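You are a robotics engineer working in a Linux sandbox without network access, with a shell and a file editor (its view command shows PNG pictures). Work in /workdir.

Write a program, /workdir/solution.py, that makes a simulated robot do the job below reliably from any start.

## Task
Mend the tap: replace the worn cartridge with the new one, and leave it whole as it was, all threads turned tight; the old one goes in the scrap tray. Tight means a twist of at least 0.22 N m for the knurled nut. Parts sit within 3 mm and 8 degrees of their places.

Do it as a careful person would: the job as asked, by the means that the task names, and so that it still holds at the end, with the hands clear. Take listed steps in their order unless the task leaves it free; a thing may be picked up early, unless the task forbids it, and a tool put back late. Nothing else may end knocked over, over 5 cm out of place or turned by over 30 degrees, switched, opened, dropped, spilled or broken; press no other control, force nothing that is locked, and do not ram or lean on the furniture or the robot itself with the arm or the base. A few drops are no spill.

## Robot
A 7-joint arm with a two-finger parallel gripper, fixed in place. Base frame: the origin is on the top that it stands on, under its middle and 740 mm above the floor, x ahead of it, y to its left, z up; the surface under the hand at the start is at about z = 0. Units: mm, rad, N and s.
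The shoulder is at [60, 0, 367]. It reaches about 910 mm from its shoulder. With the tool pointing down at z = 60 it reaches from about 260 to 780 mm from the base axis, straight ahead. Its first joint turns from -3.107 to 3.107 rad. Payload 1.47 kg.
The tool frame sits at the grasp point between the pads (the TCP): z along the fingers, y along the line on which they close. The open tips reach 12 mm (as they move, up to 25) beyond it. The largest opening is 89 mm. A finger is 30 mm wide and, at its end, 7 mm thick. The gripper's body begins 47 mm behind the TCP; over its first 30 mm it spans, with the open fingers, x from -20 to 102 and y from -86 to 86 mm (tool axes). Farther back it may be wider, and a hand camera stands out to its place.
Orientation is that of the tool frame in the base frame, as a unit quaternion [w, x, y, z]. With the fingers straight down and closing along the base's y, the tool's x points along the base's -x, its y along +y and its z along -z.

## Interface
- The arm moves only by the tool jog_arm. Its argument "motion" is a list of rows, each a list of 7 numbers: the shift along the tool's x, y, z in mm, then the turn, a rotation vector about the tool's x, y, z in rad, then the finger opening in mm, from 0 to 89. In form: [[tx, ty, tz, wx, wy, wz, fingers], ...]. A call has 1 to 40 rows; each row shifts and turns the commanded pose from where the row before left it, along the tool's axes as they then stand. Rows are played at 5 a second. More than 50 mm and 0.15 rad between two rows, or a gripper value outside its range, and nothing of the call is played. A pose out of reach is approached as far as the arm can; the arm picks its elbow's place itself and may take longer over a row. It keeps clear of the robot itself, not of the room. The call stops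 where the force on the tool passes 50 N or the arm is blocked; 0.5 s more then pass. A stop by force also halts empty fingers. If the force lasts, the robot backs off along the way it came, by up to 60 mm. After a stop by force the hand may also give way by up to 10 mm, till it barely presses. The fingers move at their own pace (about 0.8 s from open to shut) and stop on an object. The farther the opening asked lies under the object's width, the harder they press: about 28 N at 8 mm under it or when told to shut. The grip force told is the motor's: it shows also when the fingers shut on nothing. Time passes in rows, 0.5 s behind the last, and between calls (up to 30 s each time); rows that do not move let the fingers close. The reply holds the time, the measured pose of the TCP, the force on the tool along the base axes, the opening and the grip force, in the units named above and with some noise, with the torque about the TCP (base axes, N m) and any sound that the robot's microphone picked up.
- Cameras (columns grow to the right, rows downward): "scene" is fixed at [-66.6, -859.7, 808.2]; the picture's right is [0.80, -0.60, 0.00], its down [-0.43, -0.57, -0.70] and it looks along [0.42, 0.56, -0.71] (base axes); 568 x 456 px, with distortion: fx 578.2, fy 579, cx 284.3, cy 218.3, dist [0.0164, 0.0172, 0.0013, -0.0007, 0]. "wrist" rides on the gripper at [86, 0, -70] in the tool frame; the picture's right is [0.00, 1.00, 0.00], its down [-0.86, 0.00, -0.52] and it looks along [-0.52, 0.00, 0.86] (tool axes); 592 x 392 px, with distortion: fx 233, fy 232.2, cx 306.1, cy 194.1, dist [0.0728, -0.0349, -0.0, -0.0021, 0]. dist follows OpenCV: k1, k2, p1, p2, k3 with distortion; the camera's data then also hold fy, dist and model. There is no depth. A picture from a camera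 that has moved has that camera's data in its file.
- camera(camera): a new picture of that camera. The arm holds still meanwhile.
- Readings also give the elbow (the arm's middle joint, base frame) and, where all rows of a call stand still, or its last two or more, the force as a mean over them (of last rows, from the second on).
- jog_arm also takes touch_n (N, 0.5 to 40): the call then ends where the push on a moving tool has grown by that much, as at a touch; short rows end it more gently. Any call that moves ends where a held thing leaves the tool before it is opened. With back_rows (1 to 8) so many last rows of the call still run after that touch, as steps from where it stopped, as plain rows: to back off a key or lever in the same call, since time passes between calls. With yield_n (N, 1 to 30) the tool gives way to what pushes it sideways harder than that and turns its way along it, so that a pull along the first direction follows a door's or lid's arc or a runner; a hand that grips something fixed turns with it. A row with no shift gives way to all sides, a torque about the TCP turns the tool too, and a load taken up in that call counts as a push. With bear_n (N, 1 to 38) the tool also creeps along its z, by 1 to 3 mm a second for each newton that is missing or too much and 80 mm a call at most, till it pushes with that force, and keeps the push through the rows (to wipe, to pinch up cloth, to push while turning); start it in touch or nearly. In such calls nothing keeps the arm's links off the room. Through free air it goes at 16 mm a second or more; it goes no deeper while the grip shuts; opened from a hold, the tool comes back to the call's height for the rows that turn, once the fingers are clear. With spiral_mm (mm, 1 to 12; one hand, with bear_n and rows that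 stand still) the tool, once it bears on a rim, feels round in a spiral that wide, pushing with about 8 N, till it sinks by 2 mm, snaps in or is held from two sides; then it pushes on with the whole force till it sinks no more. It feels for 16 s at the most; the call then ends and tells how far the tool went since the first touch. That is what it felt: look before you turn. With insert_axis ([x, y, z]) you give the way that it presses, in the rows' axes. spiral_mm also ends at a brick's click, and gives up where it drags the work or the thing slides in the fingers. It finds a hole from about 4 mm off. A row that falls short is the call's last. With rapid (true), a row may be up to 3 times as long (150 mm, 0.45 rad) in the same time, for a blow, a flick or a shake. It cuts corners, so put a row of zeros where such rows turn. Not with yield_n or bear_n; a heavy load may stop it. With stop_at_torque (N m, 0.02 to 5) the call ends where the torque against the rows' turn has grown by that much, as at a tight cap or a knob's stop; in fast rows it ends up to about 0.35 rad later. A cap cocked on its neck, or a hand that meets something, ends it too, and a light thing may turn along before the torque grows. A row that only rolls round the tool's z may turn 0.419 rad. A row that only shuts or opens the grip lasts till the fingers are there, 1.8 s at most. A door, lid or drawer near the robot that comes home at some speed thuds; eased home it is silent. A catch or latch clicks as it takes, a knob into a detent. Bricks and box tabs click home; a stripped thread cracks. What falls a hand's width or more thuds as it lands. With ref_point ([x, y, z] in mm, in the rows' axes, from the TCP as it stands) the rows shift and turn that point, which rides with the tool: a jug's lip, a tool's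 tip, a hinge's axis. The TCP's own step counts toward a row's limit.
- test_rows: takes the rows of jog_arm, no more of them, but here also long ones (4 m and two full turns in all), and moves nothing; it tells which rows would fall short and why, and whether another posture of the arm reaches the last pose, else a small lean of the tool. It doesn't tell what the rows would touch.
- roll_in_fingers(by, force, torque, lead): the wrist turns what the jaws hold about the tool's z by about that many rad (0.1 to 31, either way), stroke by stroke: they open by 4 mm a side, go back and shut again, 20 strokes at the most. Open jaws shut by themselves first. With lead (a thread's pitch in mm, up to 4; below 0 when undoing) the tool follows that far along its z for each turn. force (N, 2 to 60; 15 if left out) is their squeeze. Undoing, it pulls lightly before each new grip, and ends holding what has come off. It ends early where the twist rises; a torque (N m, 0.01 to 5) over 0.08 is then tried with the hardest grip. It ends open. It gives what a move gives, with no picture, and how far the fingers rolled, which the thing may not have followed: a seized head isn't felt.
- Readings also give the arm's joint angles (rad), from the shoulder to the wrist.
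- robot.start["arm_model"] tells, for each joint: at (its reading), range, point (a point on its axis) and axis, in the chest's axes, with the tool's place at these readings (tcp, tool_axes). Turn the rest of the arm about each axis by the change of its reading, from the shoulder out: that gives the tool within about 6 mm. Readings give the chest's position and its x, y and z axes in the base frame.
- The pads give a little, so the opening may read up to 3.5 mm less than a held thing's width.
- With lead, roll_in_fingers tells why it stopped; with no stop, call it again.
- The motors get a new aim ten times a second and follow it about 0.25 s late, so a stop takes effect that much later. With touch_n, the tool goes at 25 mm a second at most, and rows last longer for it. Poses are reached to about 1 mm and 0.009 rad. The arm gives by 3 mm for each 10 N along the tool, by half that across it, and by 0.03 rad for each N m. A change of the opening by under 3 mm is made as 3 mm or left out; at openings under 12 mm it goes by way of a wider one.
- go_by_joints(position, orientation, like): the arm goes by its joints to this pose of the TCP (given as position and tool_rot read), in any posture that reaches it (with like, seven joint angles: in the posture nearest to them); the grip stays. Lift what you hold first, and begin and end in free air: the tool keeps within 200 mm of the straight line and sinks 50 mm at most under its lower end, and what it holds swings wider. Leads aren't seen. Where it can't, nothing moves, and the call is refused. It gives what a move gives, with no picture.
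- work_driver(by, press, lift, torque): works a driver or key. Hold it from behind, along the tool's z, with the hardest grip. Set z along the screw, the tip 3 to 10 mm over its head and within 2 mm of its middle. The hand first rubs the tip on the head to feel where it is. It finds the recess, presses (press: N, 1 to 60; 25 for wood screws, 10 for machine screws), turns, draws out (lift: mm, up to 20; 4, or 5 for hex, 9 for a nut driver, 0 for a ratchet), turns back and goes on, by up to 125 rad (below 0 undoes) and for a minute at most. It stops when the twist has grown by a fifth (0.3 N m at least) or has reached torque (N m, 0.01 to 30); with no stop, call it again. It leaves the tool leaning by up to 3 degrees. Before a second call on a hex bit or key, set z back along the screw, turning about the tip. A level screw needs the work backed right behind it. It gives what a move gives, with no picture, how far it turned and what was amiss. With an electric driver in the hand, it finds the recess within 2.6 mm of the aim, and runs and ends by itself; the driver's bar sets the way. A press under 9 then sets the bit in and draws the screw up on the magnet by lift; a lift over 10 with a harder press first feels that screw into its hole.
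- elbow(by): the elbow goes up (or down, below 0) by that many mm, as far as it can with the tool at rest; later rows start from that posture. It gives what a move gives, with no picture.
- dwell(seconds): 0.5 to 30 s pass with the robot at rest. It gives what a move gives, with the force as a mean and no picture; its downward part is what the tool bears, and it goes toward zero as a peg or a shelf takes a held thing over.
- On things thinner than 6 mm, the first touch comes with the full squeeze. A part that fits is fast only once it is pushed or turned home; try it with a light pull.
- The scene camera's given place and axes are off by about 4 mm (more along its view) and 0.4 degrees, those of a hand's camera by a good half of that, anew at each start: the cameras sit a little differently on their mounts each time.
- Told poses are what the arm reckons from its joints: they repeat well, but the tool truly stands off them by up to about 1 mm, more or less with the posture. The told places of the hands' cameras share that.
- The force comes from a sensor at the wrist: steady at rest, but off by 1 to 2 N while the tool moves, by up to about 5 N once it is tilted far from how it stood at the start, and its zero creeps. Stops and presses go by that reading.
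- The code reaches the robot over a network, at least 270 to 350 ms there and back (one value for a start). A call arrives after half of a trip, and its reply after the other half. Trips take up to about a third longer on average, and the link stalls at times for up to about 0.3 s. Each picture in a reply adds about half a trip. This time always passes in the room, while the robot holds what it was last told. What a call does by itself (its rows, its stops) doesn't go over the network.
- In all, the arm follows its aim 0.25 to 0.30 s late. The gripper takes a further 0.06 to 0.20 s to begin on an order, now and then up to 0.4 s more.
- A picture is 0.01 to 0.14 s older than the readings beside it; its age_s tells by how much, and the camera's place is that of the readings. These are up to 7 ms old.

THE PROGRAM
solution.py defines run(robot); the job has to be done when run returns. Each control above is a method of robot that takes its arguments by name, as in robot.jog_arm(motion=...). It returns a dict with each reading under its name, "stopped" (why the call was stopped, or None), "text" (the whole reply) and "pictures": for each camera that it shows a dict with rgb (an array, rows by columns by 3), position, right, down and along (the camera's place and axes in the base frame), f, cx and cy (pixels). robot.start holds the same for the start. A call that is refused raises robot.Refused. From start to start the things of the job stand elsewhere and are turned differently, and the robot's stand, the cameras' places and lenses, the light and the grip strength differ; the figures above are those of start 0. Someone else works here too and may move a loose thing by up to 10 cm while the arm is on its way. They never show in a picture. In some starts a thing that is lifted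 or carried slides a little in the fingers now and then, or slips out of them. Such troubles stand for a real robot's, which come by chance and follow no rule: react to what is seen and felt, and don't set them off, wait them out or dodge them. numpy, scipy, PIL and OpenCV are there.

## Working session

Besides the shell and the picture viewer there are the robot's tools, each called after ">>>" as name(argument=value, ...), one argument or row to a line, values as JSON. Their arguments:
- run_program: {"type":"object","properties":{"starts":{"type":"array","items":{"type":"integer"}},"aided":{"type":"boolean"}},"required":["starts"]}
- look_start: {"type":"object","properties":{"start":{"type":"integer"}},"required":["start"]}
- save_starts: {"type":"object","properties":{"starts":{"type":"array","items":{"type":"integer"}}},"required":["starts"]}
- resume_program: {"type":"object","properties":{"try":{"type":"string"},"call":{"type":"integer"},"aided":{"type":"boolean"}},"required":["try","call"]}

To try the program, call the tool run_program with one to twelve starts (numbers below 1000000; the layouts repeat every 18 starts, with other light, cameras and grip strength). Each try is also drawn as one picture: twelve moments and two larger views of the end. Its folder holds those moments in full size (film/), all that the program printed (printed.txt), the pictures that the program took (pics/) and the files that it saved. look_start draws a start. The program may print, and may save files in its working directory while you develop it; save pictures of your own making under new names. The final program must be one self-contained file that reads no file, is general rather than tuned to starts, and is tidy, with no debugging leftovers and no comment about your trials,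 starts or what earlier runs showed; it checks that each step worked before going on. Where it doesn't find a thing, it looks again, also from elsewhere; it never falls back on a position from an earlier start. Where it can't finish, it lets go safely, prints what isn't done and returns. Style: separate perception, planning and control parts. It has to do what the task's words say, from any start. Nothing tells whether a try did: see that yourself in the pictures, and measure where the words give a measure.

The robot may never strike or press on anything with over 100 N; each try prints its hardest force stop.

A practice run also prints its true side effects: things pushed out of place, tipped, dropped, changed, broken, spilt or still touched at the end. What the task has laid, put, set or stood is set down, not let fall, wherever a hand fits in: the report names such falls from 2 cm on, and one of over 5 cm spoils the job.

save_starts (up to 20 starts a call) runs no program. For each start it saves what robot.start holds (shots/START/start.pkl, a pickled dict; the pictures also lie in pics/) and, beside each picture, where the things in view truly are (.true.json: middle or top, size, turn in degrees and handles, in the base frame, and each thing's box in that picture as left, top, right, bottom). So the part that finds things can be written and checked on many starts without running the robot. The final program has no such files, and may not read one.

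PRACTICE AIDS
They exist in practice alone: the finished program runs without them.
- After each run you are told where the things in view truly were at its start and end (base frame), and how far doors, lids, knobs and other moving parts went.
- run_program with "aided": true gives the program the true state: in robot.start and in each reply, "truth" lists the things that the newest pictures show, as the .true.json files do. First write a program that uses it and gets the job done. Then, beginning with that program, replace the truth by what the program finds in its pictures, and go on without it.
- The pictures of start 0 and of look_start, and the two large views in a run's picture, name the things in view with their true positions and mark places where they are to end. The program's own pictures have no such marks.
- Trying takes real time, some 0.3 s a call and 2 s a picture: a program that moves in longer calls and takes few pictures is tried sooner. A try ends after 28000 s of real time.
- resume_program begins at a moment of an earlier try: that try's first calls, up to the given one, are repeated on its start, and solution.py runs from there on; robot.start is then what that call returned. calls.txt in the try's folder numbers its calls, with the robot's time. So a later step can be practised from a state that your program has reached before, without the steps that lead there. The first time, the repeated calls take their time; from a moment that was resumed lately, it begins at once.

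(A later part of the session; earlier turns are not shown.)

View /workdir/runs/089_start1030/film.png

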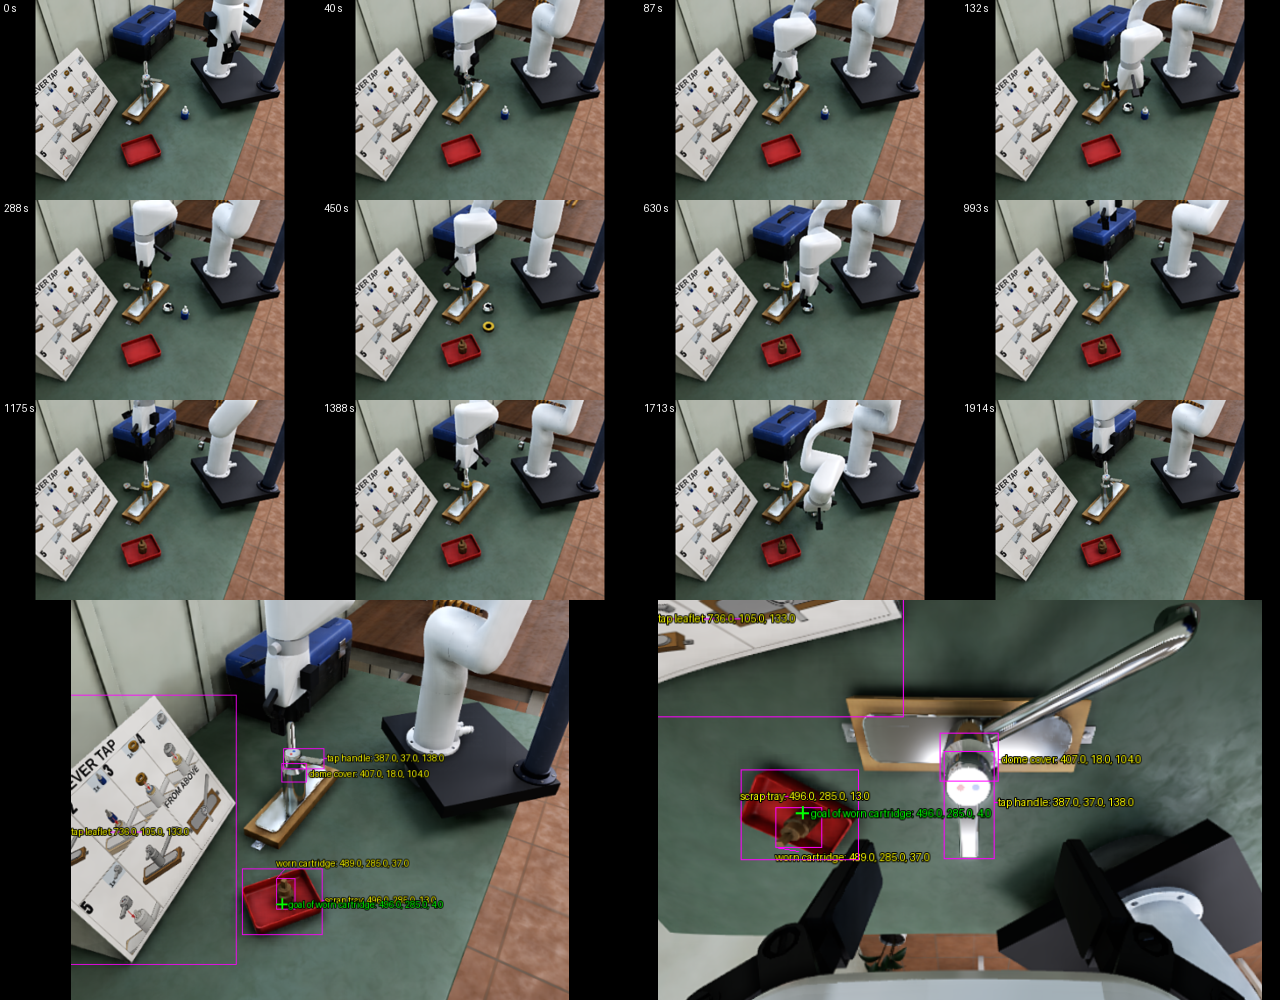

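View /tmp/m.png

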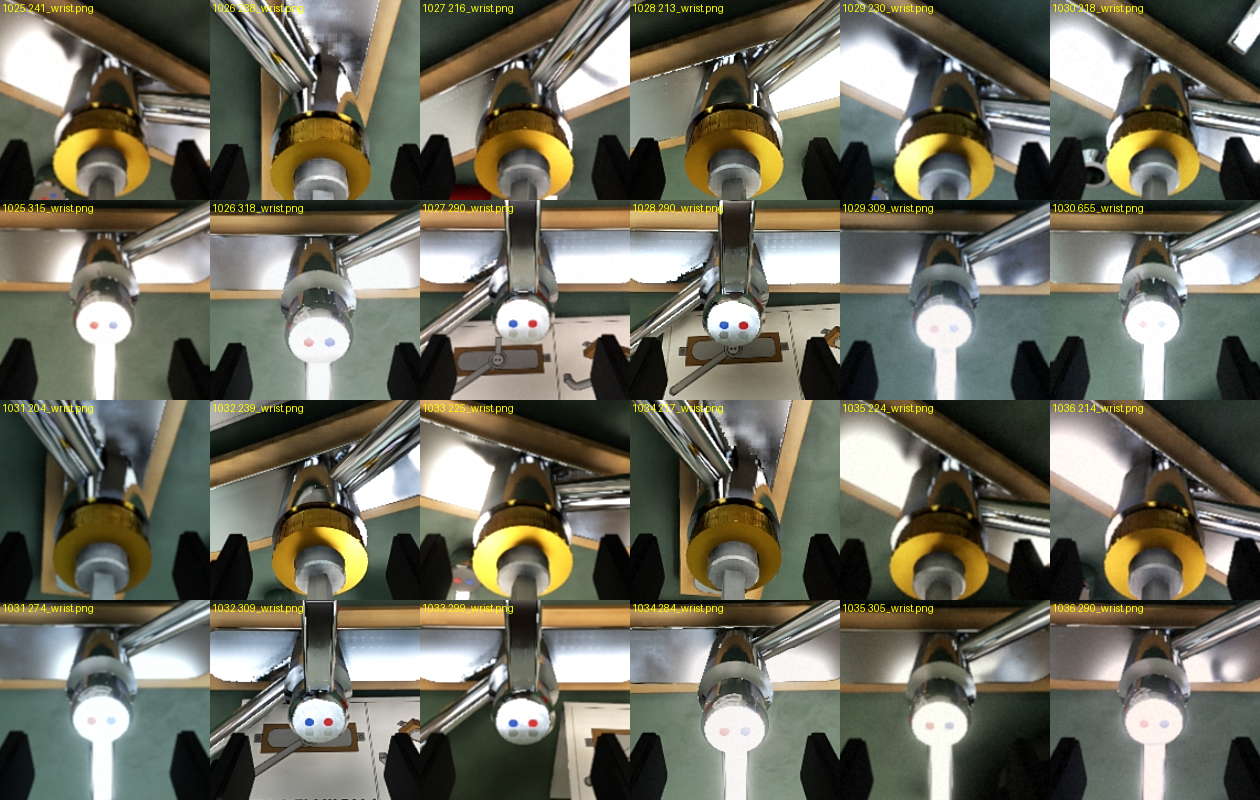

